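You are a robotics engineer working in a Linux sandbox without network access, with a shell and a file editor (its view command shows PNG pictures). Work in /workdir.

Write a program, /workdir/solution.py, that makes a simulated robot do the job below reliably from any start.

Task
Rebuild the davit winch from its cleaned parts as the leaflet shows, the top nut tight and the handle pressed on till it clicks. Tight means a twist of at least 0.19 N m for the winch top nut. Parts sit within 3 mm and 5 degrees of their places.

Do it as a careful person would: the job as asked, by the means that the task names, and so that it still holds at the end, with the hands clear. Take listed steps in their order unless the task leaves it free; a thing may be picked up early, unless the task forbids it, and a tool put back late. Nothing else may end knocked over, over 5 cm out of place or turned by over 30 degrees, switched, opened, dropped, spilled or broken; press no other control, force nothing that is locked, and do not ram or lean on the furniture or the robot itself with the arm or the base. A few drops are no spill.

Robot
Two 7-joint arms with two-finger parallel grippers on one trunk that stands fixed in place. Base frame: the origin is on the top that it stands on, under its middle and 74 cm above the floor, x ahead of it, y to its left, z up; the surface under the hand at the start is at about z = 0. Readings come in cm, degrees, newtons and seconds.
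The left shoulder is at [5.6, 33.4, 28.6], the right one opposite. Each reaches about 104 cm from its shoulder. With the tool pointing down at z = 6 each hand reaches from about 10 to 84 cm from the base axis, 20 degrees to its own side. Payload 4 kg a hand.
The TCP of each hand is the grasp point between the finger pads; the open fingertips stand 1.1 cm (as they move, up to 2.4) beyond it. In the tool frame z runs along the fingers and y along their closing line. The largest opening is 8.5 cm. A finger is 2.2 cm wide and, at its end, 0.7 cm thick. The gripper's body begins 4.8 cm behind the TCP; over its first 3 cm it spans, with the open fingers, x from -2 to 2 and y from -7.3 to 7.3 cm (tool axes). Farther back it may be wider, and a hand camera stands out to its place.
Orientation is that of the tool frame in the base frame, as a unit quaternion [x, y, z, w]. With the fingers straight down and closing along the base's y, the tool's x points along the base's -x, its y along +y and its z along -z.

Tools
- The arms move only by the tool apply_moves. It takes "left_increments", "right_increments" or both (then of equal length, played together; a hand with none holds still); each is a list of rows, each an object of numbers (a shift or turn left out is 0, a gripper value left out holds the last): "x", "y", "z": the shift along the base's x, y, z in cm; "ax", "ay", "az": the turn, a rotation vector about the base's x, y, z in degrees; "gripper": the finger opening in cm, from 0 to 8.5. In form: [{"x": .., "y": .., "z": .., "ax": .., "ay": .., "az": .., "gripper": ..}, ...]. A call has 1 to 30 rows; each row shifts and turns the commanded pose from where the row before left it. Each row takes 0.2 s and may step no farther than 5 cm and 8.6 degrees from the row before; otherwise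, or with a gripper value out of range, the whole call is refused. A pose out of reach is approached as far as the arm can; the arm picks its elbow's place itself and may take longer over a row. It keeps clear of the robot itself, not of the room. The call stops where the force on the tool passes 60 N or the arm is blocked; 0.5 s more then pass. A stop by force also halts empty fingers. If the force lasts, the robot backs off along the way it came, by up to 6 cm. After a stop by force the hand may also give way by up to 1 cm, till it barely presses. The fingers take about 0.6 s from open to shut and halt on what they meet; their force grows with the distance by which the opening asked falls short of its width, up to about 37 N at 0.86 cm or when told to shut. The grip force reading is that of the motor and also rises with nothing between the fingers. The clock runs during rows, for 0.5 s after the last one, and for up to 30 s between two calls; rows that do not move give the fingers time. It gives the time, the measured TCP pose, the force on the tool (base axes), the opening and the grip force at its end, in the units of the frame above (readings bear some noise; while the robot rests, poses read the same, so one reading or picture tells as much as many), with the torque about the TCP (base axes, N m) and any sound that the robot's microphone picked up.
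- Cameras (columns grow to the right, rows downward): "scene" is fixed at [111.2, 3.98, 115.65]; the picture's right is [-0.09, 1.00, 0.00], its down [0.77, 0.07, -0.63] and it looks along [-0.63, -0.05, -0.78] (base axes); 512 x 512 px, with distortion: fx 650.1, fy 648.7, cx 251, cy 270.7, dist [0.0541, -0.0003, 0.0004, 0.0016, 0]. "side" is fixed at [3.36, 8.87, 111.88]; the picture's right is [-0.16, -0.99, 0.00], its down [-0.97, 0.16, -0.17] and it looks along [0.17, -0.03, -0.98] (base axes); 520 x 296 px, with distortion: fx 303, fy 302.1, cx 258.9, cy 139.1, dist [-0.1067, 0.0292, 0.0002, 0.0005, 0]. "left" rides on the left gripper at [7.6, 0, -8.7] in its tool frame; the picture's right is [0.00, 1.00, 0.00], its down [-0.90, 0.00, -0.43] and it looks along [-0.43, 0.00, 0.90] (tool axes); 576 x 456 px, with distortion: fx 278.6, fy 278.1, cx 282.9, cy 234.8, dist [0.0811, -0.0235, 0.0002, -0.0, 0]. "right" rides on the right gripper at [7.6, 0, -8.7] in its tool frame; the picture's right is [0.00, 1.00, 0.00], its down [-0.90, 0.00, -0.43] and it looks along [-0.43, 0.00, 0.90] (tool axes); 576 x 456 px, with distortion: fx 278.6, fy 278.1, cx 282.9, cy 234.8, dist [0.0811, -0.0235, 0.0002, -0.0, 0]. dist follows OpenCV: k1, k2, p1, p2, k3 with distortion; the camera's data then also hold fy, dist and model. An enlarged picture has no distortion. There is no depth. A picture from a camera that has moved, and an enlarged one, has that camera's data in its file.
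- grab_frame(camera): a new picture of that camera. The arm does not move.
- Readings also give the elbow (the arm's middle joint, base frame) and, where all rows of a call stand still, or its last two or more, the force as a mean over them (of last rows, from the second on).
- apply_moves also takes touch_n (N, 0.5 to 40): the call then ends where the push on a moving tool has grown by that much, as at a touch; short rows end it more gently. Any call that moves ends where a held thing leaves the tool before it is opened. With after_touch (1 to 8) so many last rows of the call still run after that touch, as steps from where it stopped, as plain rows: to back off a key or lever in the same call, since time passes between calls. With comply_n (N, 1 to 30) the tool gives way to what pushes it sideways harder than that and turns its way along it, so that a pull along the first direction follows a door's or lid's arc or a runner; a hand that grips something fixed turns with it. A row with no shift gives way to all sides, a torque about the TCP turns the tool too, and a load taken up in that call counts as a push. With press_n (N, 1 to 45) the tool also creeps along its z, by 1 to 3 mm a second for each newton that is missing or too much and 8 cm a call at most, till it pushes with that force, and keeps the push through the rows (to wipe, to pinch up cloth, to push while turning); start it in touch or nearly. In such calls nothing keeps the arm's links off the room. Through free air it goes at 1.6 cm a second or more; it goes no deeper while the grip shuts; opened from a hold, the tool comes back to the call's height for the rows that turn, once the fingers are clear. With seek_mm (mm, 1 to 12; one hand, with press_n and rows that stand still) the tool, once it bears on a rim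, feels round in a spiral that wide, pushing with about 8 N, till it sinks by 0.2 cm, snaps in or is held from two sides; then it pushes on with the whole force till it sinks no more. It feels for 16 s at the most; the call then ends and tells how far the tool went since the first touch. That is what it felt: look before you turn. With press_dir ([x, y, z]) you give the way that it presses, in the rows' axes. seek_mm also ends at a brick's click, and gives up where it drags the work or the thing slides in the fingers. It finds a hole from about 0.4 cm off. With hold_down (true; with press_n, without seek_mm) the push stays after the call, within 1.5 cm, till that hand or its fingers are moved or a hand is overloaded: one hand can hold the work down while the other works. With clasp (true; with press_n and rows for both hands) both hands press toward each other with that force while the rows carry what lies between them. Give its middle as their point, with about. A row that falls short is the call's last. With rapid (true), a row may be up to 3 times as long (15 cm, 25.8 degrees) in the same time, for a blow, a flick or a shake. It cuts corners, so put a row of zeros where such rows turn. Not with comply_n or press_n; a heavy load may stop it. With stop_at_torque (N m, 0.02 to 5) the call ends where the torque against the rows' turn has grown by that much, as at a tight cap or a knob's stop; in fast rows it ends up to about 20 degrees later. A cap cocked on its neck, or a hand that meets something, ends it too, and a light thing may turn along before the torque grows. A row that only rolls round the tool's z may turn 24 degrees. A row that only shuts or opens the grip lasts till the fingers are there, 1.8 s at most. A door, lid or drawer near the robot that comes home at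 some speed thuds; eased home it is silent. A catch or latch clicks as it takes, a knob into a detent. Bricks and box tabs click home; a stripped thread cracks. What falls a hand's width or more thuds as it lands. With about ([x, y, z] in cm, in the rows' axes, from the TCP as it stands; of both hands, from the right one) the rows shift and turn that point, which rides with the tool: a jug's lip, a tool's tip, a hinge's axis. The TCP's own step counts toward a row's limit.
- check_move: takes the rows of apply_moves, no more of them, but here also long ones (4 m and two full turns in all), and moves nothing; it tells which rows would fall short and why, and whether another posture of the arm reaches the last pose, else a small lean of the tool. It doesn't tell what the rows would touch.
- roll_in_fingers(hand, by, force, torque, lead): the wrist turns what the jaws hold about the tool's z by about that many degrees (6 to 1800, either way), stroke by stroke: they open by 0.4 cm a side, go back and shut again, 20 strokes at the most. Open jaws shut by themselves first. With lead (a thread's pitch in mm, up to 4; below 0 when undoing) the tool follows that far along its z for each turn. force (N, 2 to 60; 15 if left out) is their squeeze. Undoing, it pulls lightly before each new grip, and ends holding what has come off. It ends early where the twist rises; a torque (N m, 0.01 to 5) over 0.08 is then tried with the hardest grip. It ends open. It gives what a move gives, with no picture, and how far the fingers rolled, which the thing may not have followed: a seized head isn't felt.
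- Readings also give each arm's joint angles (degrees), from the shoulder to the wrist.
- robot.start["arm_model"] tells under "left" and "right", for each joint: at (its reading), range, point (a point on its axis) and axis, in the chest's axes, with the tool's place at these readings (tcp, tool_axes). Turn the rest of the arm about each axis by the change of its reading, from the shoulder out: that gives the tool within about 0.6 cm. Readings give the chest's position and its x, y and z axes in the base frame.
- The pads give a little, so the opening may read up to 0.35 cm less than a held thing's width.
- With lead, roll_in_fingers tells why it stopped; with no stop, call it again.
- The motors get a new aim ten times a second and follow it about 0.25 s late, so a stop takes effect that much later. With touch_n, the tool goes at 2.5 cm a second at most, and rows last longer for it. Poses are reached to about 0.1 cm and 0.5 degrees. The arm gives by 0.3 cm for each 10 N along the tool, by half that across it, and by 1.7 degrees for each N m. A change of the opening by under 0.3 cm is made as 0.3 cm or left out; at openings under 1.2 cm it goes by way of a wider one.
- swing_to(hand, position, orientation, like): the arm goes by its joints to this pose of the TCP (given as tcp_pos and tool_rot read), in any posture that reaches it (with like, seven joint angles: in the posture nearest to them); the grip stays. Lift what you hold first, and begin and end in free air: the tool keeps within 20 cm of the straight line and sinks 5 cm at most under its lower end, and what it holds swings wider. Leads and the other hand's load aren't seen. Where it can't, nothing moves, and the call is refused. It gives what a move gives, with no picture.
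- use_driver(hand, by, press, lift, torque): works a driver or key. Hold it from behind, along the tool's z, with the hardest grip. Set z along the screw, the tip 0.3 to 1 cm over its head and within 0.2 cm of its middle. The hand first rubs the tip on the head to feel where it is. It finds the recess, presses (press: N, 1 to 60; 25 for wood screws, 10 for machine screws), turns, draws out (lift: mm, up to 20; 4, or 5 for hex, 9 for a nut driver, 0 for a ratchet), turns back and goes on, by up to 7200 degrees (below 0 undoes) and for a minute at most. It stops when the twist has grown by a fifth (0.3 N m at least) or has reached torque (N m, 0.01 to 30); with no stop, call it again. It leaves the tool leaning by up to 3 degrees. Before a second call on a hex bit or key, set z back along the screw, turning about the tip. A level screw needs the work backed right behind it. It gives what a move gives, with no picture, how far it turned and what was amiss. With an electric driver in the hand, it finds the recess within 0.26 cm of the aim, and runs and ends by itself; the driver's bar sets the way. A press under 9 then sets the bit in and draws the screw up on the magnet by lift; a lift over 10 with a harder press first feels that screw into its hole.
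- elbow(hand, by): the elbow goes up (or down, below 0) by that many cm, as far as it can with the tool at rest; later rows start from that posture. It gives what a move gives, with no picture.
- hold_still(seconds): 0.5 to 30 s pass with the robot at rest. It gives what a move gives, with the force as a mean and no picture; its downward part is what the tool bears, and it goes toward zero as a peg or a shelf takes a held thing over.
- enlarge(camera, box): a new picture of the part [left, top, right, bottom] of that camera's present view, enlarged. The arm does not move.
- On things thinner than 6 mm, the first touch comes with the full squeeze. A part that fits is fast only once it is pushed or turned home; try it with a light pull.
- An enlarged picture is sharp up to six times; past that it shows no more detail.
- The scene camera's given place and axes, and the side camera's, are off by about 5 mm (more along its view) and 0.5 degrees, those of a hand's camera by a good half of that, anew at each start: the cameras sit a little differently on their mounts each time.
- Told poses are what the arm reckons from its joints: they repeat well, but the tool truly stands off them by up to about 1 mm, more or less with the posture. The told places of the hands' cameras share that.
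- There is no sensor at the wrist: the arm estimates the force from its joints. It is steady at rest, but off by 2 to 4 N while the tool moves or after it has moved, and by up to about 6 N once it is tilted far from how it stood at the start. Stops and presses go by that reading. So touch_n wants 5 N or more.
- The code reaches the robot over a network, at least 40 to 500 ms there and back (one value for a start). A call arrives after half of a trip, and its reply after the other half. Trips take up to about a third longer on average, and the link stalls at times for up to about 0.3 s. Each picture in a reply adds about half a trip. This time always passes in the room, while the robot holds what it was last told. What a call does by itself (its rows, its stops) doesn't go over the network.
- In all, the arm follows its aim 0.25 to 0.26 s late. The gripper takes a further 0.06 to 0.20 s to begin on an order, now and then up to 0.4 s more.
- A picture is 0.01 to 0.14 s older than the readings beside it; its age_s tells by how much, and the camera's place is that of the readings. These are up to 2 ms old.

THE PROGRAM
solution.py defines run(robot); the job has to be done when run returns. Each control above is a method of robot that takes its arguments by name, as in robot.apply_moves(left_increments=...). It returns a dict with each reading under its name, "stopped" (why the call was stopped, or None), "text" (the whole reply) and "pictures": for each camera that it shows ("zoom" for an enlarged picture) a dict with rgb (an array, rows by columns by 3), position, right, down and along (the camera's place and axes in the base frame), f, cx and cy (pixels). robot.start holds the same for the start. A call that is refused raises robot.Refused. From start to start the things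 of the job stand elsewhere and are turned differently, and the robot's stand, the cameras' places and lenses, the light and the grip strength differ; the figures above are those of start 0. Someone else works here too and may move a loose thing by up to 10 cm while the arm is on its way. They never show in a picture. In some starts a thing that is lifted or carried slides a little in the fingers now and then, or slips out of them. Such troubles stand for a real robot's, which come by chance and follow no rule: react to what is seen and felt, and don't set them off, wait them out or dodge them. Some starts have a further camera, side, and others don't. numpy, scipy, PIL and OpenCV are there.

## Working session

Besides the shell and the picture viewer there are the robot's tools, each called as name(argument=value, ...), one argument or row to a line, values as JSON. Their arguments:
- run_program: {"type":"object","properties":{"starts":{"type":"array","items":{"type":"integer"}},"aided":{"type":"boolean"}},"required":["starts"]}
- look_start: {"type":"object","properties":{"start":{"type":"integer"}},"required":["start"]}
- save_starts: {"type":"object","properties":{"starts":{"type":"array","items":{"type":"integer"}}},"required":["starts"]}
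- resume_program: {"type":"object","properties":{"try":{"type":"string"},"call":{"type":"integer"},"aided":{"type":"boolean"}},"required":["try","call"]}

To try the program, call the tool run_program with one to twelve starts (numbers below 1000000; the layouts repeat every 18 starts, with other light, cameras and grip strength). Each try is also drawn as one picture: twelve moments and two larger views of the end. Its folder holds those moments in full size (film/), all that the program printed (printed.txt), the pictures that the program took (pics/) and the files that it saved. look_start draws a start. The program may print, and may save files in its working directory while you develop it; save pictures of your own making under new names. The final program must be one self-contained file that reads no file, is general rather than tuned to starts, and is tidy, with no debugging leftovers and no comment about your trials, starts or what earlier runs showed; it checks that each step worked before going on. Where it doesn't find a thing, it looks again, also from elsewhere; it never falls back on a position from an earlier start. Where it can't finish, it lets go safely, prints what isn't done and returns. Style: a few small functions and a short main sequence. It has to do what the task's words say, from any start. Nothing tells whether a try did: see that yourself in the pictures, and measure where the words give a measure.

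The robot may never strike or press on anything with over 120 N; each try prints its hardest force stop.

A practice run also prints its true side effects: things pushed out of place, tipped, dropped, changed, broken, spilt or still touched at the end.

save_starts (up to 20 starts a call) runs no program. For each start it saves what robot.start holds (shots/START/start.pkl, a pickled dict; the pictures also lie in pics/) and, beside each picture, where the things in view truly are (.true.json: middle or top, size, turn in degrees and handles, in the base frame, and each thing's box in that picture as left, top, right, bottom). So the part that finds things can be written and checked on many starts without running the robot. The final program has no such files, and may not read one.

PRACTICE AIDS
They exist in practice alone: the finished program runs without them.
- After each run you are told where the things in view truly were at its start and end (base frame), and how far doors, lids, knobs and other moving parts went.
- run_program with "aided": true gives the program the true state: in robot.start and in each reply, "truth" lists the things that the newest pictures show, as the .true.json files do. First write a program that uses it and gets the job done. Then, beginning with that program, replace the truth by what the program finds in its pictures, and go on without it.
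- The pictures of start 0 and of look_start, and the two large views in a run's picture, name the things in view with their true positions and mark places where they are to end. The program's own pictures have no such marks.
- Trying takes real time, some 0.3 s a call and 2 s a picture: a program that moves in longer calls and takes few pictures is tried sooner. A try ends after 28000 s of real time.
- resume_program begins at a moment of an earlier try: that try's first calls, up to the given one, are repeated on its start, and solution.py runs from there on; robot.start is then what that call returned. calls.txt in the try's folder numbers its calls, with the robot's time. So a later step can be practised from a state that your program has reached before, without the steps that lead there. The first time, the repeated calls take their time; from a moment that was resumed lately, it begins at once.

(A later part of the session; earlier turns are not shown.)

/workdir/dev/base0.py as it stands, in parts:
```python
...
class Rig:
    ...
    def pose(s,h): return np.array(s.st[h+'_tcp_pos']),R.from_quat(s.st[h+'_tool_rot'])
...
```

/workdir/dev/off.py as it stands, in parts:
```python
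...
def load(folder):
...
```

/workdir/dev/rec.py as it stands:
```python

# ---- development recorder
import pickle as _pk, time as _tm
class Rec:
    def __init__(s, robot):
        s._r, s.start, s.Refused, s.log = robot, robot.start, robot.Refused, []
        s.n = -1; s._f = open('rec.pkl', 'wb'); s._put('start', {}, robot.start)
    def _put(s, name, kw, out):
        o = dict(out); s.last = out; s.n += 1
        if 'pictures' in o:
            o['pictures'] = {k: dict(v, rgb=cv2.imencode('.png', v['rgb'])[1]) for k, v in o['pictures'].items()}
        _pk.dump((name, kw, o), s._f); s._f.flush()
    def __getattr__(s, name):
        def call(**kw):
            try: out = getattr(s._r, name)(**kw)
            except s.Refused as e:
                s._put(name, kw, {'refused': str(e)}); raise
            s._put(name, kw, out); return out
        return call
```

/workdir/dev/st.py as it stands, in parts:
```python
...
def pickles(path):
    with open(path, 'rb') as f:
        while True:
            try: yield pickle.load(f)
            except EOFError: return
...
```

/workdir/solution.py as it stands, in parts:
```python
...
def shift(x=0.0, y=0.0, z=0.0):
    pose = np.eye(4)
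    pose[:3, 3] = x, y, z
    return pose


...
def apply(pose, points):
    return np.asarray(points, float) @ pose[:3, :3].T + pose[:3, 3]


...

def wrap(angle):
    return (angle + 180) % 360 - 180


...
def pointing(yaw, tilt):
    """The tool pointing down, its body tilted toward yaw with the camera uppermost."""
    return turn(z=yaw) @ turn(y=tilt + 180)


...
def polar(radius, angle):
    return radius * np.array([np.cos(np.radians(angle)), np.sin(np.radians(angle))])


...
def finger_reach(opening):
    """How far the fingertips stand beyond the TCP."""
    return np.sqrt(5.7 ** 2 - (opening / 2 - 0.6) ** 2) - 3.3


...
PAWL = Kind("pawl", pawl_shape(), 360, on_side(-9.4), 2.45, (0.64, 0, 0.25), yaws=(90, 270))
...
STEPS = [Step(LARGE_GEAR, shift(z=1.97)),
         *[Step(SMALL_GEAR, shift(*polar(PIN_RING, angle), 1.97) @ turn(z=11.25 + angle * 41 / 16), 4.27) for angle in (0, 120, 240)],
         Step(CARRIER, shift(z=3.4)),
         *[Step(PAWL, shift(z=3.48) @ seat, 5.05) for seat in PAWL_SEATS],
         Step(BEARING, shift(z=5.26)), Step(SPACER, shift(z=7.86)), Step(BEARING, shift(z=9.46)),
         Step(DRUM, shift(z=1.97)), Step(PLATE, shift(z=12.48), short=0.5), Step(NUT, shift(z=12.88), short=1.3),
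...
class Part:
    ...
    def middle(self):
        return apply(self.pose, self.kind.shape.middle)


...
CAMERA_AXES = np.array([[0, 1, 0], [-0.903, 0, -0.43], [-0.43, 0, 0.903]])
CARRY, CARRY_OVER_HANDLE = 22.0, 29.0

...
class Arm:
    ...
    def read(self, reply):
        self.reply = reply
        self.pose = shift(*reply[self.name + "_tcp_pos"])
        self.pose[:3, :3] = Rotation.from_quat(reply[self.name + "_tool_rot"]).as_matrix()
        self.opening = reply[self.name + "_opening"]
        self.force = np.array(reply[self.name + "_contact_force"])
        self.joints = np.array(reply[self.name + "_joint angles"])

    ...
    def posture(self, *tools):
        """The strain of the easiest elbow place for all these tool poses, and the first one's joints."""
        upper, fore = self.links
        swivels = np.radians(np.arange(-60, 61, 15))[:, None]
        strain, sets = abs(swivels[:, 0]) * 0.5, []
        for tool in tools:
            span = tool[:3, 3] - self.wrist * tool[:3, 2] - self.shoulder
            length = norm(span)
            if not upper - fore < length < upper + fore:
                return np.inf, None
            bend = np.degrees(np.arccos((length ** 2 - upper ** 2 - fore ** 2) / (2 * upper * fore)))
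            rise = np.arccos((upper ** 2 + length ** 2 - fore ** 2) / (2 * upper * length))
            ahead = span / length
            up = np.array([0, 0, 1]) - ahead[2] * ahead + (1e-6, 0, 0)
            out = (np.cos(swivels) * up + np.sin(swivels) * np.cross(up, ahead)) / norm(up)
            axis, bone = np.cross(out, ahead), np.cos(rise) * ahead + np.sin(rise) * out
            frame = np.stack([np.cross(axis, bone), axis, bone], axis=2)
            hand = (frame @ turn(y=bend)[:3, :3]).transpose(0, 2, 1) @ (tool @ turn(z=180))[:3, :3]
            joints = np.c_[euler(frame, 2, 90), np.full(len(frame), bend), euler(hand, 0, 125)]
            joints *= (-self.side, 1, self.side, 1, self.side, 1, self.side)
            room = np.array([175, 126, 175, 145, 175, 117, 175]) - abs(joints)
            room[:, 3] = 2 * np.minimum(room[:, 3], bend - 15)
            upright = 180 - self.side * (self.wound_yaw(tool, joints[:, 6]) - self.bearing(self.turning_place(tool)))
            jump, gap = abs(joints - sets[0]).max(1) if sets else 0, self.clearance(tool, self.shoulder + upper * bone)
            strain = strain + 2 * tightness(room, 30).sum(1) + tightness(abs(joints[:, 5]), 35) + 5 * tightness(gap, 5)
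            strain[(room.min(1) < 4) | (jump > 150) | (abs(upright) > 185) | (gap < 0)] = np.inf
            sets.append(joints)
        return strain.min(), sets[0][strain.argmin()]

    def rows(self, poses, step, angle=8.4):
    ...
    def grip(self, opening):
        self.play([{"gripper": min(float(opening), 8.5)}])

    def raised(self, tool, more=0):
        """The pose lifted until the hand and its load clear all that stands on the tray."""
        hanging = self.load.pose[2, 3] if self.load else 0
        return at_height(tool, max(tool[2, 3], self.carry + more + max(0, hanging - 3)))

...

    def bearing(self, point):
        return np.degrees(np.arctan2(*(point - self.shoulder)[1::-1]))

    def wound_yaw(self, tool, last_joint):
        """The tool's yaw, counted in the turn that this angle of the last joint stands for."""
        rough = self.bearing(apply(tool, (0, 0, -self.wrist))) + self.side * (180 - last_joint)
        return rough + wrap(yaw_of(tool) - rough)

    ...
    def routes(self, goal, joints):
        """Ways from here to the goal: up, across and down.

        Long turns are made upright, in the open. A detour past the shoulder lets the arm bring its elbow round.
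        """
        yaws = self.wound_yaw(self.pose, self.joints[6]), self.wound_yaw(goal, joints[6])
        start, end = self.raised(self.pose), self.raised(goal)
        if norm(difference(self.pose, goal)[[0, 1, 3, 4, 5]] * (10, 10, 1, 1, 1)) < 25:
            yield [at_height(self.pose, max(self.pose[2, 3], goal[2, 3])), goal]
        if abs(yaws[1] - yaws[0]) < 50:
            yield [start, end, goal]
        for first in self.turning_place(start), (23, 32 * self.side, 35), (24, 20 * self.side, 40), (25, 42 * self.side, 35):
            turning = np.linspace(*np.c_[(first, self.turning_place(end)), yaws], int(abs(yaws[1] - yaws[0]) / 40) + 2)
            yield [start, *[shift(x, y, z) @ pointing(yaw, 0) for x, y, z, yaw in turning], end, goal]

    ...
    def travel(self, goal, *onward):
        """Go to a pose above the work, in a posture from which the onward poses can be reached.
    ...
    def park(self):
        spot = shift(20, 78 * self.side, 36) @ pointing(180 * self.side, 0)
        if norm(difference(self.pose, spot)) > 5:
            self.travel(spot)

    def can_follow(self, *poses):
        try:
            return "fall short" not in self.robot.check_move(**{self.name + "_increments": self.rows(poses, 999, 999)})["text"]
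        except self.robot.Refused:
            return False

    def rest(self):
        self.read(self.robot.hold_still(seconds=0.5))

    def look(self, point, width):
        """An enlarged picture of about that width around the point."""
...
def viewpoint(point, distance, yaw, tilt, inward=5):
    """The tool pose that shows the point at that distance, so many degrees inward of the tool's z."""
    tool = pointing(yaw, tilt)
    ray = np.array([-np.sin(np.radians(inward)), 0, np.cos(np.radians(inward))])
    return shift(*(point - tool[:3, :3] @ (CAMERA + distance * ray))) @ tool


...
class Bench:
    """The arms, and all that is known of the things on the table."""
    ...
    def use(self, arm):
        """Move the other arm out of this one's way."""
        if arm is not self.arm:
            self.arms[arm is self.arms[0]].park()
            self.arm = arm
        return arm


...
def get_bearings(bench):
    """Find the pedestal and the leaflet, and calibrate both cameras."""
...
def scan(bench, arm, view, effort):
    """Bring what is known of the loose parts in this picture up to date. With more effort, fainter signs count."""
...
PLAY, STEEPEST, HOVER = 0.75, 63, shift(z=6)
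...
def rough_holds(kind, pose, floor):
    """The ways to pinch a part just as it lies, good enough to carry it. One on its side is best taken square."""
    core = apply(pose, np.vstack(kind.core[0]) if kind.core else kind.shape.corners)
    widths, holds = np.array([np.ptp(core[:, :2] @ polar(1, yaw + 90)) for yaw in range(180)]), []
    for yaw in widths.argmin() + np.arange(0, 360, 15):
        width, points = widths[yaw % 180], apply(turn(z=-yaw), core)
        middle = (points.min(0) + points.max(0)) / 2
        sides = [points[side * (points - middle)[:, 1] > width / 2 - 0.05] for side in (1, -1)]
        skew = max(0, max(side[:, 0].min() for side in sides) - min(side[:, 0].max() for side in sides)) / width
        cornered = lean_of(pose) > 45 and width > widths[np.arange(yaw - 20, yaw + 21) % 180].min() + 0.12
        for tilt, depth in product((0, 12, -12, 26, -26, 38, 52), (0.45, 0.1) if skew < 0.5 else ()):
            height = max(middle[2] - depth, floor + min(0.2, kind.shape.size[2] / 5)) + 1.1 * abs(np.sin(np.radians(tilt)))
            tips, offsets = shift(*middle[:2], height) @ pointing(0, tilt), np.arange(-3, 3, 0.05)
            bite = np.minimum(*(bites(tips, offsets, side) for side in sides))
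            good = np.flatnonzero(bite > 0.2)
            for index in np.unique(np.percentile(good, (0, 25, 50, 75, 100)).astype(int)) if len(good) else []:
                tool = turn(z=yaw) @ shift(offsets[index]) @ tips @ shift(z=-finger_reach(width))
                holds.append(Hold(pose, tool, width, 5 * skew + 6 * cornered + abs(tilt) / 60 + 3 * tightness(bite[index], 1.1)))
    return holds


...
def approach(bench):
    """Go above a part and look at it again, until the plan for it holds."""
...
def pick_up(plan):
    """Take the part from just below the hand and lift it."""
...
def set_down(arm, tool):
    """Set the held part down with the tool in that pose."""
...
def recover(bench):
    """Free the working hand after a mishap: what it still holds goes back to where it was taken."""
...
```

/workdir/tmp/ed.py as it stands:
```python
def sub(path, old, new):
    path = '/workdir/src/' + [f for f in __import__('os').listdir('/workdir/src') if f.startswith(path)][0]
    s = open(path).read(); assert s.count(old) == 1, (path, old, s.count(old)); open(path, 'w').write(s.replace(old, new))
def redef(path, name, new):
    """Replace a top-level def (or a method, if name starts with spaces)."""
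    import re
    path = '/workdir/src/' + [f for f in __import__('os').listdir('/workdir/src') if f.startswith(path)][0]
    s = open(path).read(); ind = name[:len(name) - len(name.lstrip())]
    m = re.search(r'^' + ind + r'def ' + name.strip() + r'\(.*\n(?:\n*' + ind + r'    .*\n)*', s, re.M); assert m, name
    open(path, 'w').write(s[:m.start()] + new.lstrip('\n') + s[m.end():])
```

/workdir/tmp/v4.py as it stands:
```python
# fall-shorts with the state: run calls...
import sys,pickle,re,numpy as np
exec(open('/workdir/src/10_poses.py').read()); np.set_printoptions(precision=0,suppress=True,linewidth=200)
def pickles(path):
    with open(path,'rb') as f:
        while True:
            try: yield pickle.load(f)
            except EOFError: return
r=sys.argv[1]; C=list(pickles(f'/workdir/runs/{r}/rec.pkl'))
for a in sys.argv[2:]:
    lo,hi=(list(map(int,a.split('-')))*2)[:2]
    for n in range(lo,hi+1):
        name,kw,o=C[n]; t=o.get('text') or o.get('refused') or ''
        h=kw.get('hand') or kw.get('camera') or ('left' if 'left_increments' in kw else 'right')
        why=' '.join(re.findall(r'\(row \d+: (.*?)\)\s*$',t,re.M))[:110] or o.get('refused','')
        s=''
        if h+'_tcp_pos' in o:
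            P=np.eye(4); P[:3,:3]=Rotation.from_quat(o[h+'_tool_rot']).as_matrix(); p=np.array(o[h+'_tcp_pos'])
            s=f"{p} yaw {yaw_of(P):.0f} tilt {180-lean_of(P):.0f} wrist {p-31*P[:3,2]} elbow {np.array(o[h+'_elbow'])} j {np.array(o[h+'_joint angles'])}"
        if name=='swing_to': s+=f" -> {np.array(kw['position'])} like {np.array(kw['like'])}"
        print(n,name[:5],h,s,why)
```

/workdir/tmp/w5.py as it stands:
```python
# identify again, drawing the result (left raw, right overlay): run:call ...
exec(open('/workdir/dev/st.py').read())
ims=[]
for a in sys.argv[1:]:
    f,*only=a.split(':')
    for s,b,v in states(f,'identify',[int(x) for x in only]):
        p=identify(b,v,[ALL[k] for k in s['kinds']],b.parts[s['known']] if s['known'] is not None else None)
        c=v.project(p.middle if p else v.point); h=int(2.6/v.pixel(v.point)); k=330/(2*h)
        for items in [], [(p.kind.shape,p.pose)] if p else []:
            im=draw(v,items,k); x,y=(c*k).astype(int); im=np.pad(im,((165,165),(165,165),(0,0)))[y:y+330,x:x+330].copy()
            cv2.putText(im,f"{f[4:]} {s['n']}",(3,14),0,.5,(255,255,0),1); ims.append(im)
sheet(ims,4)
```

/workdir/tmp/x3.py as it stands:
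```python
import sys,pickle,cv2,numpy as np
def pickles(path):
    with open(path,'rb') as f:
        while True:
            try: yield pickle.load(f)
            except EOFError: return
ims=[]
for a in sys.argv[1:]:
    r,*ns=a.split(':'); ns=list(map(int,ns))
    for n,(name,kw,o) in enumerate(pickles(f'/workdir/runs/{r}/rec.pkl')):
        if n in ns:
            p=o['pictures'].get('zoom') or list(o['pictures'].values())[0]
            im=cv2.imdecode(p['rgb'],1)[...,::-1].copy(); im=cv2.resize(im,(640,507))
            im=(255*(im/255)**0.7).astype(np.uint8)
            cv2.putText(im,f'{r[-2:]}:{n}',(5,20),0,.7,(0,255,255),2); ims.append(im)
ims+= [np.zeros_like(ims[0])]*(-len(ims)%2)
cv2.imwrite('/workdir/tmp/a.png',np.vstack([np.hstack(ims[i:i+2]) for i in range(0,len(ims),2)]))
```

```bash
cd /workdir && cat tmp/ed.py && cat tmp/test_plate.py && cat dev/truth.py && cp -r src src_run023
```

```text
def sub(path, old, new):
    path = '/workdir/src/' + [f for f in __import__('os').listdir('/workdir/src') if f.startswith(path)][0]
    s = open(path).read(); assert s.count(old) == 1, (path, old, s.count(old)); open(path, 'w').write(s.replace(old, new))
def redef(path, name, new):
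    """Replace a top-level def (or a method, if name starts with spaces)."""
    import re
    path = '/workdir/src/' + [f for f in __import__('os').listdir('/workdir/src') if f.startswith(path)][0]
    s = open(path).read(); ind = name[:len(name) - len(name.lstrip())]
    m = re.search(r'^' + ind + r'def ' + name.strip() + r'\(.*\n(?:\n*' + ind + r'    .*\n)*', s, re.M); assert m, name
    open(path, 'w').write(s[:m.start()] + new.lstrip('\n') + s[m.end():])

def run(robot):
    robot = Rec(robot)
    bench = Bench(robot)
    get_bearings(bench)
    survey(bench, SMALL_KINDS + BIG_KINDS, apply(bench.base, (0, 40, 0)))
    bench.step = STEPS[12]
    bench.step = replace(STEPS[12]); STEPS[12] = bench.step
    for k in range(5):
        try:
            part = bench.loose(PLATE)[0]
            if k % 2 == 0:
                plan = Planner(bench, part).aside()
                log_plan(bench, plan)
                arm = bench.use(plan.arm)
                arm.travel(HOVER @ plan.hold.tool, plan.hold.tool)
                look_again(bench, arm, part)
                plan = Planner(bench, part).aside()
                arm.travel(HOVER @ plan.hold.tool, plan.hold.tool)
                pick_up(plan)
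                print('picked aside', arm.opening, plan.hold.tool[:3, 3], 180 - lean_of(plan.hold.tool))
                set_down(arm, plan.goal @ plan.grasp)
            else:
                plan = approach(bench)
                arm = plan.arm
                pick_up(plan)
                print('picked', plan.direct, arm.opening, plan.hold.tool[:3, 3])
                line_up(bench, arm, plan.goal)
                print('held', arm.load.pose[:3, 3], lean_of(arm.pose @ arm.load.pose))
                set_down(arm, shift(0, 3 * k) @ arm.load.origin)
        except Trouble as t:
            print('trouble', t); recover(bench)

# ---- development: logging against the true state
np.set_printoptions(precision=2, suppress=True, linewidth=200)
KINDS = {'large winch gear': LARGE_GEAR, 'small winch gear': SMALL_GEAR, 'gear carrier': CARRIER, 'winch pawl': PAWL, 'roller bearing': BEARING,
         'bearing spacer': SPACER, 'winch drum': DRUM, 'winch top plate': PLATE, 'winch top nut': NUT, 'winch handle': HANDLE, 'winch pedestal': PEDESTAL}
def part_of(t):
    k = KINDS[t['name']]
    yaw = 0 if not k.period else t['yaw'] + (90 if k in (CARRIER, PEDESTAL) else 0)
    return Part(k, shift(*t['centre']) @ turn(z=yaw) @ shift(*-k.shape.middle))
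def fmt(x):
    if isinstance(x, (float, np.floating)): return f'{x:.2f}'
    if isinstance(x, tuple): return '(' + ' '.join(map(fmt, x)) + ')'
    return str(x)
def log(*a):
    with open('log.txt', 'a') as f: print(*map(fmt, a), file=f)
def truth_near(bench, point, kind=None):
    ts = [t for t in bench.robot.last.get('truth', []) if t['name'] in KINDS and (kind is None or KINDS[t['name']] is kind)]
    return min(ts, key=lambda t: norm(np.subtract(t['centre'], point))) if ts else None
def versus(bench, part, kind=None):
    t = truth_near(bench, part.middle, kind)
    return t and f"true {KINDS[t['name']].name} off {part.middle - t['centre']} tilt {t['tilt']} yaw {t['yaw']}"
def log_found(bench, view, point, flat, leaning, part):
    if part is None: return log('  found nothing', point)
    log('  found' if part.support > LIKELY else '  reject', bench.robot.n, part.kind.name, part.support, part.middle, 'lean', round(lean_of(part.pose)), 'yaw', round(yaw_of(part.pose)), versus(bench, part),
        '|', *[f'{p.kind.name[:7]}{"L" if lean_of(p.pose) > 45 else ""}:{p.support:.2f}' for p in flat], 'ev', max(e for e, p in leaning))
def log_held(bench, view, part, seen, what='  held'):
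    log(what, bench.robot.n, part.kind.name, seen.support, difference(part.pose, seen.pose), versus(bench, seen, part.kind))
def log_plan(bench, way):
    place = way.goal @ way.grasp
    log('PLAN', 'direct' if way.direct else 'aside', way.part.kind.name, way.arm.name, way.cost, way.part.middle, 'tilt', round(180 - lean_of(way.hold.tool)), 'w', way.hold.width, 'yaw', round(yaw_of(way.hold.tool)), round(yaw_of(place)), place[:3, 3], 'call', bench.robot.n, 't', way.arm.reply['t'])
def log_survey(bench):
    log('SURVEY', len(bench.parts), 'lacks', [k.name for k in SMALL_KINDS + BIG_KINDS if bench.lacks(k)], 'call', bench.robot.n)
ALL = {k.name: k for k in KINDS.values()}
def dump(bench, what, **more):
    """Saves the bench's state, for working on it offline."""
    state = dict(what=what, n=bench.robot.n, base=bench.base, parts=[(p.kind.name, p.pose, p.support, p.seated) for p in bench.parts],
                 leaflet=[bench.leaflet], mounts=[a.mount for a in bench.arms],
                 arm=bench.arm and bench.arm.name, step=STEPS.index(bench.step), poses=[a.pose for a in bench.arms], **more)
    with open('state.pkl', 'ab') as f: _pk.dump(state, f)
```

```bash
cd /workdir && cat src/30_views.py && sed -n 1,110p src/20_shapes.py
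```

```text
# ---------------------------------------------------------------- pictures

MARGIN = 185


def grain(colours):
    """The edges of an image as complex numbers: twice their normal's angle, and a size that tends to 1."""
    slope = cv2.Sobel(colours, -1, 0, 1) / 4 + 1j * cv2.Sobel(colours, -1, 1, 0) / 4
    floor = 6 + 0.08 * colours.mean(2)
    return (slope ** 2).sum(2) / ((abs(slope) ** 2).sum(2) + floor ** 2)


class View:
    """A hand camera's enlarged picture round a point, with the shapes that stand in its way."""

    def __init__(self, arm, picture, point):
        self.arm, self.point = arm, np.array(point, float)
        self.image = cv2.GaussianBlur(picture["rgb"].astype(np.float32), (0, 0), 0.8)
        self.size = np.array(self.image.shape[1::-1])
        self.focal, self.centre = picture["f"], np.array([picture["cx"], picture["cy"]])
        self.told = shift(*picture["position"])
        axes = np.array([picture["right"], picture["down"], picture["along"]])
        self.told[:3, :3] = Rotation.from_matrix(axes.T).as_matrix()
        fingers = Shape([solid for spans in finger_boxes(arm.opening) for solid in box(*spans)], spacing=5)
        self.screens = [(fingers, arm.pose)]
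        self.cover([])

    @property
    def camera(self):
        return self.told @ self.arm.mount

    @property
    def eye(self):
        return self.camera[:3, 3]

    def project(self, points):
        local = apply(inv(self.camera), points)
        return local[..., :2] / local[..., 2:].clip(1) * self.focal + self.centre

    def ground(self, pixels, z):
        """The points at that height which these pixels show."""
        rays = (pixels - self.centre) / self.focal @ self.camera[:3, :2].T + self.camera[:3, 2]
        return self.eye + rays * (z - self.eye[2]) / rays[..., 2:].clip(None, -0.1)

    def pixel(self, point):
        """The size of a pixel at that point."""
        return apply(inv(self.camera), point)[2] / self.focal

    def shows(self, points):
        pixels = self.project(points)
        seen = ((pixels > 3) & (pixels < self.size - 4)).all(1)
        for shape, pose in self.screens:
            seen &= ~shape.hides(apply(inv(pose), points), apply(inv(pose), self.eye))
        return seen

    def sample(self, columns, rows):
        return cv2.remap(self.image, np.float32(columns), np.float32(rows), cv2.INTER_LINEAR, borderMode=cv2.BORDER_REPLICATE)

    def screen(self, things, points):
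        """Allow for those of the placed shapes that hide some of these points."""
        self.screens += [(shape, pose) for shape, pose in things
                         if shape.hides(apply(inv(pose), points), apply(inv(pose), self.eye)).any()]

    def cover(self, things, decks=True):
        """Leave these placed shapes out of all searching; of decks, which may bear a part, perhaps only the outline."""
        free = np.ones(self.size[::-1], np.uint8)
        for shape, pose in things:
            for solid in shape.solids:
                loops, size = self.project(apply(pose, solid)).astype(np.int32), np.ptp(np.vstack(solid), axis=0)
                if decks or size[1] < 8 or size[2] > 1:
                    cv2.fillConvexPoly(free, cv2.convexHull(np.vstack(loops)), 0)
                else:
                    cv2.polylines(free, loops, True, 0)
        self.free, self.maps = cv2.erode(free, np.ones((9, 9)), borderValue=0), {}

    @cached_property
    def cell(self):
        return np.clip(1.5 * self.pixel(self.point), 0.06, 0.15)

    @cached_property
    def grid(self):
        """The x and y of the cells of a map that covers the picture."""
        corners = np.array([self.ground(self.size * corner, self.point[2])[:2] for corner in product((0, 1), repeat=2)])
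        middle, cell = self.point[:2], self.cell
        low, high = np.maximum(corners.min(0), middle - 250 * cell), np.minimum(corners.max(0), middle + 250 * cell)
        return np.stack(np.meshgrid(*map(np.arange, low, high, (cell, cell)), indexing="ij"), axis=2)

    def edge_map(self, z, slant):
        """How clearly, from 0 to 255, an edge runs at that slant through each cell, if it lies at that height."""
        if z not in self.maps:
            pixels = self.project(np.dstack([self.grid, np.full(self.grid.shape[:2], z)]))
            free = cv2.remap(self.free, pixels.astype(np.float32), None, cv2.INTER_NEAREST)
            self.maps[z] = free * grain(cv2.GaussianBlur(self.sample(*np.moveaxis(pixels, 2, 0)), (0, 0), 0.5))
        if (z, slant) not in self.maps:
            match = (-self.maps[z] * np.exp(-2j * np.radians(slant))).real.clip(0, 1).astype(np.float32) ** 2
            self.maps[z, slant] = np.pad(np.rint(255 * cv2.GaussianBlur(match, (0, 0), 0.6)).astype(np.uint8), MARGIN)
        return self.maps[z, slant]

    def edges_near(self, points, directions, spread):
        """Across each projected edge: its normal, the nearest step in colour, and how clear that is."""
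        pixels = self.project(points)
        along = self.project(points + 0.01 * directions) - pixels
        along /= length(along)[:, None] + 1e-9
        across = along[:, ::-1] * (1, -1)
        offsets = np.arange(-np.ceil(3 * spread) - 2, np.ceil(3 * spread) + 2.1, 0.5)
        line = pixels[:, :, None] + across[:, :, None] * offsets
        left, middle, right = (self.sample(*(line + k * along[:, :, None]).swapaxes(0, 1)) for k in (-1, 0, 1))
        colours = (left + middle + right) / 3
        steps = length(colours[:, 4:] - colours[:, :-4])
        before, step, after = steps[:, :-2], steps[:, 1:-1], steps[:, 2:]
        peak = (step > before) & (step >= after)
        places = offsets[3:-3] + 0.25 * peak * (before - after) / np.minimum(before + after - 2 * step, -1e-6)
        floor = np.hypot(5 + colours @ np.float32([0.02] * 3), 1.5 * length(left - right))[:, 3:-3]
        clear = peak * step ** 2 / (step ** 2 + floor ** 2) * np.exp(-0.5 * (places / spread) ** 2)
        best = np.arange(len(points)), clear.argmax(1)
        return across, pixels + across * places[best][:, None], clear[best]


def visible_edges(view, shape, pose):
    """The shape's edges in the picture, in its own frame, and their share of all its edges."""
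    points, directions, weights = shape.edges(apply(inv(pose), view.eye))
    seen = view.shows(apply(pose, points))
    return points[seen], directions[seen], weights[seen], weights[seen].sum() / weights.sum()


def support(view, shape, pose):
    """How well the picture bears out the shape's edges in all directions, from 0 to 1."""
    points, directions, weights, share = visible_edges(view, shape, pose)
    if share < 0.1:
        return 0.0
    spread = max(1.0, 0.025 / view.pixel(pose[:3, 3]))
    across, _, clear = view.edges_near(apply(pose, points), directions @ pose[:3, :3].T, spread)
    mean = np.average(clear, weights=weights)
    bias = abs(np.average((clear - mean) * (across @ (1, 1j)) ** 2, weights=weights))
    return (mean - bias) * min(1, share / 0.4)


def fit(view, shape, guess, slack, reach=0.15):
    """The pose that lays the shape's edges on the picture's.

    Slack tells how far off the guess may be sideways, in height, in lean and in yaw,
    and reach how far from it the edges are looked for.
    """
    pose, slack = guess, np.array(slack, float)[[0, 0, 1, 2, 2, 3]]
    widest = max(2.0, reach / view.pixel(guess[:3, 3]))
    for number, spread in enumerate(np.geomspace(widest, 1.0, 7)):
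        if number % 3 == 0:
            points, directions, weights, share = visible_edges(view, shape, pose)
        if share < 0.1:
            break
        across, targets, clear = view.edges_near(apply(pose, points), directions @ pose[:3, :3].T, spread)
        for _ in range(3):
            placed = apply(pose, points)
            local = apply(inv(view.camera), placed)
            misses = ((view.project(placed) - targets) * across).sum(1)
            slopes = np.c_[across, -(across * local[:, :2]).sum(1) / local[:, 2]] * view.focal / local[:, 2:] @ view.camera[:3, :3].T
            slopes = np.c_[slopes, np.radians(np.cross(placed - pose[:3, 3], slopes))].T
            trust = 7 * weights * clear / (spread ** 2 + 4 * misses ** 2)
            normal = (slopes * trust) @ slopes.T + np.diag(slack ** -2)
            pull = (slopes * trust) @ misses + difference(guess, pose) / slack ** 2
            pose = nudge(pose, -np.linalg.solve(normal, pull))
    return pose


def edge_scores(view, shape, pose, eye, window):
    """How well the shape's edges, as they look from the eye, match the picture with the shape on each cell of the window."""
    points, directions, weights = shape.edges(apply(inv(pose), eye))
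    picks = np.searchsorted(np.cumsum(weights), (np.arange(100) + 0.5) / 100 * weights.sum())
    points, directions = apply(pose, points[picks]), directions[picks] @ pose[:3, :3].T
    rays, levels = (eye - points) / (eye - points)[:, 2:], np.round(points[:, 2:] / 0.4) * 0.4
    slants = np.round(np.angle((directions - rays * directions[:, 2:]) @ (1, 1j, 0), deg=True) / 15).astype(int) % 12
    steps = np.round((points + rays * (levels - points[:, 2:]))[:, :2] / view.cell).astype(int) + MARGIN
    sums = np.zeros((12, *view.grid[window].shape[:2]), np.uint16)
    for (i, j), z, slant in zip(steps, levels[:, 0], slants):
        sums[slant] += view.edge_map(z, 15 * slant)[i:, j:][window]
    turns = np.exp(2j * np.radians(np.arange(0, 180, 15))).astype(np.complex64)
    return (sums.sum(0, np.float32) - abs(np.tensordot(turns - turns[slants].mean(), sums, 1))) / (100 * 255)


def search(view, shape, rest, period, level, near=None):
    """The two likeliest poses, after their scores, of a shape that rests in this way on that level, perhaps near a point."""
    corners = apply(rest, shape.corners)
    low, high = corners.min(0), corners.max(0)
    rest = shift(*-(low + high)[:2] / 2, level - low[2]) @ rest
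    eye, middle, radius = ((0, 0, 300), (0, 0), 999) if near is None else (view.eye - near * (1, 1, 0), near[:2], 2 + shape.size[0] / 5)
    cells = np.nonzero(abs(view.grid - middle).max(2) < radius)
    window, found, best = tuple(slice(index.min(initial=999), index.max(initial=-1) + 1) for index in cells), [], []
    for yaw in np.arange(0, period or 1, min(period / 3 or 1, 10, 500 * view.cell / norm((high - low)[:2]))) if len(cells[0]) else []:
        scores = edge_scores(view, shape, turn(z=yaw) @ rest, eye, window)
        peaks = np.argwhere((scores >= cv2.dilate(scores, np.ones((19, 19)))) & (scores > 0.5 * scores.max()))
        found += [(scores[i, j], view.grid[window][i, j], yaw) for i, j in peaks]
    for score, place, yaw in sorted(found, key=itemgetter(0), reverse=True):
        if len(best) < 2 and all(norm(place - other[1]) > 1 or abs(wrap(yaw - other[2])) > 25 for other in best):
            best.append((score, place, yaw))
    return [(score, shift(*place) @ turn(z=yaw) @ rest) for score, place, yaw in best]


def busiest(view):
    """The pixel round which the most edges run in all directions, and their share of its surroundings."""
    edges = grain(view.image)
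    edges *= abs(edges) ** 2 * view.free
    spread = 0.8 / view.pixel(view.point)
    total, real, imaginary = (cv2.GaussianBlur(part, (0, 0), spread) for part in (abs(edges), edges.real, edges.imag))
    _, share, _, pixel = cv2.minMaxLoc((total - np.hypot(real, imaginary)) * view.free)
    return np.array(pixel), share


# ---------------------------------------------------------------- shapes

def circle(radius, z, at=(0, 0), sides=48):
    angles = np.arange(sides) * 2 * np.pi / sides
    return np.c_[at[0] + radius * np.cos(angles), at[1] + radius * np.sin(angles), np.full(sides, z)]


def polar(radius, angle):
    return radius * np.array([np.cos(np.radians(angle)), np.sin(np.radians(angle))])


def rod(*profile, at=(0, 0), sides=48):
    """A turned body from (radius, z) pairs, as convex solids given by two outlines each."""
    loops = [circle(radius, z, at, sides) for radius, z in profile]
    return list(zip(loops, loops[1:]))


def slab(outline, low, high, pose=np.eye(4)):
    return [tuple(apply(pose, [(x, y, z) for x, y in outline]) for z in (low, high))]


def box(xs, ys, zs, pose=np.eye(4)):
    (x0, x1), (y0, y1) = sorted(xs), sorted(ys)
    return slab([(x0, y0), (x1, y0), (x1, y1), (x0, y1)], *zs, pose)


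def beads(starts, ends, spacing):
    """Evenly spread points on segments, with their directions, segment numbers and true spacing."""
    lengths = norm(ends - starts, axis=1)
    marks = np.r_[0, np.cumsum(lengths)]
    count = max(10, int(marks[-1] / spacing))
    along = (np.arange(count) + 0.5) * marks[-1] / count
    index = np.searchsorted(marks, along) - 1
    directions = (ends - starts)[index] / lengths[index, None]
    return starts[index] + directions * (along - marks[index])[:, None], directions, index, marks[-1] / count


class Shape:
    """Convex solids with bores, and the edges that they show to a camera.

    A bore is (x, y, radius). Marks are further closed outlines to look for, and faint ones
    those that show less well. Of a plain shape's outlines only these two sorts count.
    """

    def __init__(self, solids, bores=(), marks=(), faint=(), plain=False, spacing=0.14):
        self.solids, self.bores = solids, bores
        self.corners = np.vstack([loop for solid in solids for loop in solid])
        self.size = np.ptp(self.corners, axis=0)
        self.middle = self.corners.min(0) + self.size / 2
        loops = [(loop, 1.0) for loop in marks] + [(loop, 0.5) for loop in faint]
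        planes, edges = [], []
        for low, high in solids:
            sides = np.cross(np.roll(low, -1, 0) - low, high - low)
            normals = np.vstack([sides / norm(sides, axis=1)[:, None], (0, 0, -1), (0, 0, 1)])
            planes.append(np.c_[normals, -(normals * np.vstack([low, low[0], high[0]])).sum(1)])
            points, directions, index, gap = beads(low, high, 2 * spacing)
            edges.append((points, directions, normals[index], normals[(index - 1) % len(low)], 0.5 * gap))
            for loop, weight in ((high, 1.0), (low, 0.5)):
                if not plain and not any(loop is known for known, _ in loops):
                    loops.append((loop, weight))
        for loop, weight in loops:
            points, directions, _, gap = beads(loop, np.roll(loop, -1, 0), spacing)
            edges.append((points, directions, directions, -directions, weight * gap))
        self.planes = np.vstack(planes)
        self.firsts = np.cumsum([0] + [len(group) for group in planes[:-1]])
        self.points, self.directions, *self.faces = (np.vstack([e[i] for e in edges]) for i in range(4))
        self.weights = np.concatenate([np.full(len(e[0]), e[4]) for e in edges])
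        self.sharp = (self.faces[0] * self.faces[1]).sum(1) < 0.8
        self.cloud = self.points[np.unique(np.round(self.points / 0.3), axis=0, return_index=True)[1]]

    def hides(self, points, eye):
        """Which points the shape hides from the eye, all in its own frame.

        A ray crosses a plane where its length from the point is a certain multiple of its length from the eye.
        """
        planes, near = self.planes + (0, 0, 0, 0.012), np.c_[points, np.ones(len(points))].astype(np.float32)
        heights = planes @ (*eye, 1) + 1e-9
        enter, leave = (pick.reduceat(near @ np.where(sign * heights > 0, -planes.T / heights, [[0], [0], [0], [other]]).astype(np.float32),
                                      self.firsts, axis=1).clip(0) for pick, sign, other in ((np.maximum, -1, 0), (np.minimum, 1, 1e6)))
        rows, columns = np.nonzero(enter < leave)
        ends = [(points[rows, :2] + ratio[rows, columns, None] * eye[:2]) / (1 + ratio[rows, columns, None]) for ratio in (enter, leave)]
        hit = np.ones(len(rows), bool)
        for x, y, radius in self.bores:
            hit &= np.maximum(*(length(end - (x, y)) for end in ends)) > radius + 0.01
        return np.bincount(rows[hit], minlength=len(points)) > 0

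    def encloses(self, points):
        """Whether any of the points lies well inside the shape."""
        return np.maximum.reduceat(points @ self.planes[:, :3].T + self.planes[:, 3], self.firsts, axis=1).min() < -0.3

    def edges(self, eye):
        """The edge points seen from the eye, with their directions and the lengths that they count for."""
        rays = (eye - self.points) / length(eye - self.points)[:, None]
        facing = [(rays * face).sum(1) > 0 for face in self.faces]
        breadth = 1 - (rays * self.directions).sum(1) ** 2
        index = np.flatnonzero((self.sharp | (facing[0] != facing[1])) & (breadth > 0.05))
        index = index[~self.hides(self.points[index], eye)]
        return self.points[index], self.directions[index], (self.weights * breadth)[index]


def tube(radius, height, bore, mouth=None):
    mouth = mouth or bore
    rims = [circle(mouth, height)] + ([circle(bore, height + bore - mouth)] if mouth > bore + 0.07 else [])
    return Shape(rod((radius, 0), (radius, height)), [(0, 0, mouth)], rims, [circle(bore, 0)])


def gear(tips, roots, bore, count, height=1.4, foot=0.325):
    flanks = (roots, -foot), (tips, -0.145), (tips, 0.145), (roots, foot)
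    teeth = [slab([polar(radius, (k + part) * 360 / count) for radius, part in flanks], 0, height)[0] for k in range(count)]
    low, high = map(np.vstack, zip(*teeth))
```

```bash
cd /workdir && python3 - <<'E'
exec(open('tmp/ed.py').read())
redef('40','    bearing','''
    def bearing(self, point):
        """The point's direction from the shoulder; what lies behind it is counted round the outside."""
        return wrap(np.degrees(np.arctan2(*(point - self.shoulder)[1::-1])) - 45 * self.side) + 45 * self.side
''')
sub('40','''            if not upper - fore < length < upper + fore:
''','''            if not upper - fore < length < upper + fore or self.side * self.bearing(self.shoulder + span) < -90:
''')
redef('40','    turning_place','''
    def is_behind(self, tool):
        return self.side * self.bearing(apply(tool, (0, 0, -self.wrist))) > 120

    def turning_place(self, tool):
        """The point in the open that is nearest to this pose."""
        if self.is_behind(tool):
            return self.shoulder + (*polar(ORBIT, self.bearing(apply(tool, (0, 0, -self.wrist)))), 0)
        return self.open_air + np.clip(self.raised(tool)[:3, 3] - self.open_air, (-9, -28, -28), (9, 28, 0))
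''')
sub('40','''CARRY, CARRY_OVER_HANDLE = 22.0, 29.0''','''CARRY, CARRY_OVER_HANDLE, ORBIT = 22.0, 29.0, 30.0''')
E
cat > tmp/test_behind.py <<'E'

import re
def why(arm, *poses):
    try: t = arm.robot.check_move(**{arm.name + "_increments": arm.rows(poses, 999, 999)})["text"]
    except arm.robot.Refused as e: return 'refused ' + str(e)[:60]
    return 'ok' if 'fall short' not in t else t[t.index('row'):][:110]
def orbit(arm, goal, joints, radius, z, keep):
    yaws = arm.wound_yaw(arm.pose, arm.joints[6]), arm.wound_yaw(goal, joints[6])
    start, end = arm.raised(arm.pose), arm.raised(goal)
    bs = [arm.bearing(apply(p, (0, 0, -arm.wrist))) for p in (start, end)]
    tilts = [np.degrees(np.arctan2(p[2, 0], -p[2, 2])) * keep for p in (start, end)]
    return [start, *[shift(*arm.shoulder[:2] + polar(radius, b), z) @ pointing(y, t) for b, y, t in np.linspace(*np.c_[bs, yaws, tilts], 10)], end, goal]
def run(robot):
    robot = Rec(robot); bench = Bench(robot); L, R = bench.arms
    R.park(); L.grip(2)
    for y0 in 90, 200:
        L.travel(shift(33, 10, 22) @ pointing(y0, 38))
        print('from', y0, L.joints)
        for yaw, tilt in (190, 52), (190, 38), (175, 52), (160, 52), (10, -38), (10, -45), (10, -26), (-5, -38):
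            tool = shift(-1, 32.5, 0.3 + 1.1 * abs(np.sin(np.radians(tilt)))) @ pointing(yaw, tilt) @ shift(z=-finger_reach(1.2))
            goal = HOVER @ tool
            strain, joints = L.posture(goal, tool)
            print(yaw, tilt, goal[:3, 3], round(strain, 1), joints)
            if joints is None: continue
            for radius, z, keep in (30, 28.6, 0), (30, 28.6, 1), (22, 28.6, 1):
                print('    ', radius, keep, why(L, *orbit(L, goal, joints, radius, z, keep), tool))
E
python3 - <<'E'
s=open('/workdir/dev/rec.py').read()
s=s.replace("s._f = open('rec.pkl', 'wb');","s._f = open('rec.pkl', 'wb'); s._k = 0;")
s=s.replace("s._f.flush()\n","s._f.flush()\n        if s._f.tell() > 2e7: s._k += 1; s._f = open(f'rec.pkl{s._k}', 'wb')\n")
open('/workdir/dev/rec.py','w').write(s)
E
grep -n "def pickles" -A6 dev/*.py tmp/x3.py tmp/w5.py tmp/v4.py | head -40; cat src/*.py dev/rec.py dev/truth.py tmp/test_behind.py > solution.py
```

```text
dev/st.py:5:def pickles(path):
dev/st.py-6-    with open(path, 'rb') as f:
dev/st.py-7-        while True:
dev/st.py-8-            try: yield pickle.load(f)
dev/st.py-9-            except EOFError: return
dev/st.py-10-def states(folder, what=None, only=None):
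dev/st.py-11-    """Yields (state, bench, view): view is the last enlarged picture (identify) or the next one (held, seated)."""
--
tmp/x3.py:2:def pickles(path):
tmp/x3.py-3-    with open(path,'rb') as f:
tmp/x3.py-4-        while True:
tmp/x3.py-5-            try: yield pickle.load(f)
tmp/x3.py-6-            except EOFError: return
tmp/x3.py-7-ims=[]
tmp/x3.py-8-for a in sys.argv[1:]:
--
tmp/v4.py:4:def pickles(path):
tmp/v4.py-5-    with open(path,'rb') as f:
tmp/v4.py-6-        while True:
tmp/v4.py-7-            try: yield pickle.load(f)
tmp/v4.py-8-            except EOFError: return
tmp/v4.py-9-r=sys.argv[1]; C=list(pickles(f'/workdir/runs/{r}/rec.pkl'))
tmp/v4.py-10-for a in sys.argv[2:]:
```

run_program(
  starts=[8],
)

```text
start 8: the program ran to its end; ended at 36 s after 57 calls; force stops 0; side effects: none; picture: runs/024_start8/film.png
truly, at the start (base frame, cm): large winch gear middle [25.6, 15.4, 1.9], turned -90.0 degrees; small winch gear middle [24.3, 29.4, 1.9], turned -108.0 degrees; small winch gear middle [31.3, 26.9, 1.9], turned 121.0 degrees; small winch gear middle [28.4, 33.2, 1.9], turned -67.0 degrees; gear carrier middle [42.4, 16.6, 2.2], turned 83.0 degrees; winch pawl middle [48.7, 6.5, 1.9], turned 102.0 degrees; winch pawl middle [31.5, 37.4, 1.9], turned -152.0 degrees; winch pawl middle [-1.0, 32.5, 0.7], turned 21.0 degrees; roller bearing middle [55.4, 33.6, 1.3], turned -53.0 degrees; bearing spacer middle [42.5, 24.9, 2.0], turned -171.0 degrees; roller bearing middle [42.6, 37.4, 2.5], turned -125.0 degrees; winch drum middle [42.7, -15.8, 6.4], turned 85.0 degrees; winch top plate middle [45.6, -30.6, 2.3], turned -90.0 degrees; winch top nut middle [54.9, -28.9, 0.6], turned -143.0 degrees; winch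 handle middle [25.6, -21.1, 4.9], turned -90.0 degrees; winch pedestal middle [35.6, 1.4, 9.1], turned -90.0 degrees
truly, at the end (base frame, cm): large winch gear middle [25.6, 15.4, 1.9], turned -90.0 degrees; small winch gear middle [24.3, 29.4, 1.9], turned -108.0 degrees; small winch gear middle [31.3, 26.9, 1.9], turned 121.0 degrees; small winch gear middle [28.4, 33.2, 1.9], turned -67.0 degrees; gear carrier middle [42.4, 16.6, 2.2], turned 83.0 degrees; winch pawl middle [48.7, 6.5, 1.9], turned 102.0 degrees; winch pawl middle [31.5, 37.4, 1.9], turned -152.0 degrees; winch pawl middle [-1.0, 32.5, 0.7], turned 21.0 degrees; roller bearing middle [55.4, 33.6, 1.3], turned -53.0 degrees; bearing spacer middle [42.5, 24.9, 2.0], turned -171.0 degrees; roller bearing middle [42.6, 37.4, 2.5], turned -125.0 degrees; winch drum middle [42.7, -15.8, 6.4], turned 85.0 degrees; winch top plate middle [45.6, -30.6, 2.3], turned -90.0 degrees; winch top nut middle [54.9, -28.9, 0.6], turned -143.0 degrees; winch handle middle [25.6, -21.1, 4.9], turned -90.0 degrees; winch pedestal middle [35.6, 1.4, 9.1], turned -90.0 degrees
 1 row 13, 14 (row 13: joint 1, 4 at its end (1 is at the shoulder); short by 3.2 cm and 0.0 degrees; no clear po
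     22 1 row 13, 14 (row 13: joint 1, 4 at its end (1 is at the shoulder); short by 3.2 cm and 0.0 degrees; no clear po
-5 -38 [-2.47 32.63  8.87] 2.7 [-142.97   41.48   48.1   138.51  -23.18   53.26   39.09]
     30 0 ok
     30 1 ok
     22 1 ok
from 200 [ 111.7   16.2   48.4  125.2   36.4   46.5 -110.8]
190 52 [-2.86 32.17  8.64] 1.1 [143.16  51.62 -39.62 128.63  19.67  64.33 146.56]
     30 0 row 12, 13 (row 12: the arm would meet the robot's body; short by 1.1 cm and 2.0 degrees; another posture of t
     30 1 row 9, 10, 11, 12, 13, 14 (row 9: joint 1, 6 at its end (1 is at the shoulder); short by 0.9 cm and 0.0 degree
     22 1 row 5, 6, 7, 8, 9, 10, 11, 12, 13, 14 (row 5: joint 4 at its end (1 is at the shoulder); short by 7.2 cm and 2
190 38 [-2.46 32.24  8.87] 11.5 [137.18  41.49 -48.09 138.44  23.65  53.63 141.29]
     30 0 row 12, 13 (row 12: the arm would meet the robot's body; short by 4.1 cm and 7.0 degrees; another posture of t
     30 1 row 12, 13 (row 12: the arm would meet the robot's body; short by 19.1 cm and 0.0 degrees; another posture of 
     22 1 row 12, 13, 14 (row 12: the arm would meet the robot's body; short by 6.1 cm and 0.0 degrees; another posture 
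175 52 [-2.88 32.66  8.64] 1.3 [-139.73   59.75   54.91  128.7   -27.36   69.88 -131.54]
     30 0 row 11 (row 11: joint 7 at its end (1 is at the shoulder); short by 0.8 cm and 3.0 degrees; another posture of
     30 1 ok
     22 1 ok
160 52 [-2.78 33.15  8.64] 1.9 [-136.83   51.54   39.66  129.47  -17.05   61.97 -145.23]
     30 0 ok
     30 1 ok
     22 1 ok
10 -38 [-2.46 32.24  8.87] 2.5 [137.18  41.49 -48.09 138.44  23.65  53.63 -38.71]
     30 0 ok
     30 1 ok
     22 1 ok
10 -45 [-2.67 32.21  8.77] 0.5 [140.46  46.48 -43.46 133.47  21.51  59.01 -35.8 ]
     30 0 ok
     30 1 ok
     22 1 ok
10 -26 [-2.04 32.32  8.94] inf [-136.35   54.3    86.02  147.25  -42.32   63.27   72.61]
     30 0 row 13, 14 (row 13: joint 3, 4 at its end (1 is at the shoulder); short by 3.3 cm and 0.0 degrees; no clear po
     30 1 row 13, 14 (row 13: joint 1, 4 at its end (1 is at the shoulder); short by 3.3 cm and 0.0 degrees; no clear po
     22 1 row 12, 13, 14 (row 12: the arm would meet the robot's body; short by 2.8 cm and 0.0 degrees; no clear posture
-5 -38 [-2.47 32.63  8.87] 2.7 [-142.97   41.48   48.1   138.51  -23.18   53.26   39.09]
     30 0 ok
     30 1 ok
     22 1 ok
```

```bash
cd /workdir && python3 - <<'E'
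exec(open('tmp/ed.py').read())
sub('10','''def wrap(angle):''','''def tilt_of(tool):
    return np.degrees(np.arctan2(tool[2, 0], -tool[2, 2]))


def wrap(angle):''')
sub('40','''            if not upper - fore < length < upper + fore or self.side * self.bearing(self.shoulder + span) < -90:
''','''            if not upper - fore < length < upper + fore or self.side * self.heading(tool) < -90:
''')
sub('40','''(jump > 150) | (abs(upright) > 185) | (gap < 0)]''','''(joints[:, 0] > 125) | (jump > 150) | (abs(upright) > 185) | (gap < 0)]''')
sub('40','''    def wound_yaw(self''','''    def heading(self, tool):
        return self.bearing(apply(tool, (0, 0, -self.wrist)))

    def wound_yaw(self''')
sub('40','''rough = self.bearing(apply(tool, (0, 0, -self.wrist))) + ''','''rough = self.heading(tool) + ''')
redef('40','    is_behind','''
    def is_behind(self, tool):
        return self.side * self.heading(tool) > 120

    def orbit(self, bearing):
        return self.shoulder + (*polar(30, bearing), 0)
''')
sub('40','''            return self.shoulder + (*polar(ORBIT, self.bearing(apply(tool, (0, 0, -self.wrist)))), 0)
''','''            return self.orbit(self.heading(tool))
''')
sub('40','''CARRY, CARRY_OVER_HANDLE, ORBIT = 22.0, 29.0, 30.0''','''CARRY, CARRY_OVER_HANDLE = 22.0, 29.0''')
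sub('40','''        if abs(yaws[1] - yaws[0]) < 50:
''','''        if self.is_behind(start) or self.is_behind(end):
            ends = [(self.bearing(self.turning_place(pose)), tilt_of(pose) * self.is_behind(pose)) for pose in (start, end)]
            circling = np.linspace(*np.c_[ends, yaws], 10)
            yield [start, *[self.raised(shift(*self.orbit(bearing)) @ pointing(yaw, tilt)) for bearing, tilt, yaw in circling], end, goal]
        if abs(yaws[1] - yaws[0]) < 50:
''')
sub('40','''        Long turns are made upright, in the open. A detour past the shoulder lets the arm bring its elbow round.
''','''        The way behind the arm leads round the outside of its column. Long turns are made upright, in the open.
        A detour past the shoulder lets the arm bring its elbow round.
''')
sub('50','''product((0, 12, -12, 26, -26, 38, 52), (0.45, 0.1)''','''product((0, 12, -12, 26, -26, 38, -42, 52), (0.45, 0.1)''')
for f in 'dev/st.py','tmp/x3.py','tmp/v4.py':
    s=open(f).read()
    import re
    s=re.sub(r"def pickles\(path\):\n(?:    .*\n)+","""def pickles(path):
    import os
    for k in range(99):
        name = path + (str(k) if k else '')
        if k and not os.path.exists(name): return
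        with open(name, 'rb') as f:
            while True:
                try: yield pickle.load(f)
                except EOFError: break
""",s)
    open(f,'w').write(s)
E
sed -n 110,180p src/20_shapes.py | grep -n "HAND\|finger" -A3 | head -50
cat > tmp/test_behind.py <<'E'

def run(robot):
    robot = Rec(robot)
    bench = Bench(robot)
    get_bearings(bench)
    bench.step = STEPS[5]
    L = bench.use(bench.arms[0])
    point = L.shoulder * (0.5, 1, 0)
    L.travel(viewpoint(point, 40, 90, 35)); L.rest()
    scan(bench, L, L.look(point, 41), 1)
    bench.parts = [p for p in bench.parts if p.middle[0] < 5 or p.kind is not PAWL]
    print([(p.kind.name, p.middle, p.support) for p in bench.parts])
    for k in range(4):
        try:
            plan = approach(bench)
            pick_up(plan)
            print('picked', L.opening, L.joints)
            set_down(plan.arm, plan.goal @ plan.grasp)
            break
        except Trouble as t:
            print('trouble', t); recover(bench)
    print(sum('SWING' in l for l in open('log.txt')))
E
cat src/*.py dev/rec.py dev/truth.py tmp/test_behind.py > solution.py; OMP_NUM_THREADS=1 python3 tmp/t4.py 8
```

```text
52:def finger_reach(opening):
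53:    """How far the fingertips stand beyond the TCP."""
54-    return np.sqrt(5.7 ** 2 - (opening / 2 - 0.6) ** 2) - 3.3
55-
56-
57:def finger_boxes(opening):
58:    half, tip = opening / 2, finger_reach(opening)
59-    links = [(1.1, 0, 0.7, 3.75, 0), (0.75, 0.7, 1.35, 4, 0.6), (1.45, 0, 3.2, 5.6, 3.75), (2, 0, 3.9, 7.5, 5.2)]
60-    return [((-x, x), (side * (half + inner), side * min(half + outer, 7.3)), (tip - back, tip - front))
61-            for x, inner, outer, back, front in links for side in (1, -1)]
--
64:# The hand with its camera, and the gap between them through which the camera sees the fingers.
65:HAND_BOXES = [((-2, 2), (-7.3, 7.3), (-9.8, -4.8)), ((-3.8, 3.8), (-4.6, 4.6), (-14, -9.8)),
66-              ((-4.6, 4.6), (-4.6, 4.6), (-30, -14)), ((-5.8, -3.2), (-1.7, 1.7), (-12, -8.2)),
67-              ((6.4, 10.3), (-2, 2), (-12.3, -8.2)), ((3.7, 7), (-1, 1), (-13, -10)),
68-              ((3.7, 8), (-4.6, 4.6), (-17, -13.8)), ((2, 6.4), (-1, 1), (-8.2, -6.8))]
69:HAND_CORNERS = np.array([corner for spans in HAND_BOXES for corner in product(*spans)])
70-
71-
8 31 pawl ASIDE l t0 w1.2 c6.0/0.2 9s|pawl ASIDE l t42 w2.2 c15.7/4.4 2s
```

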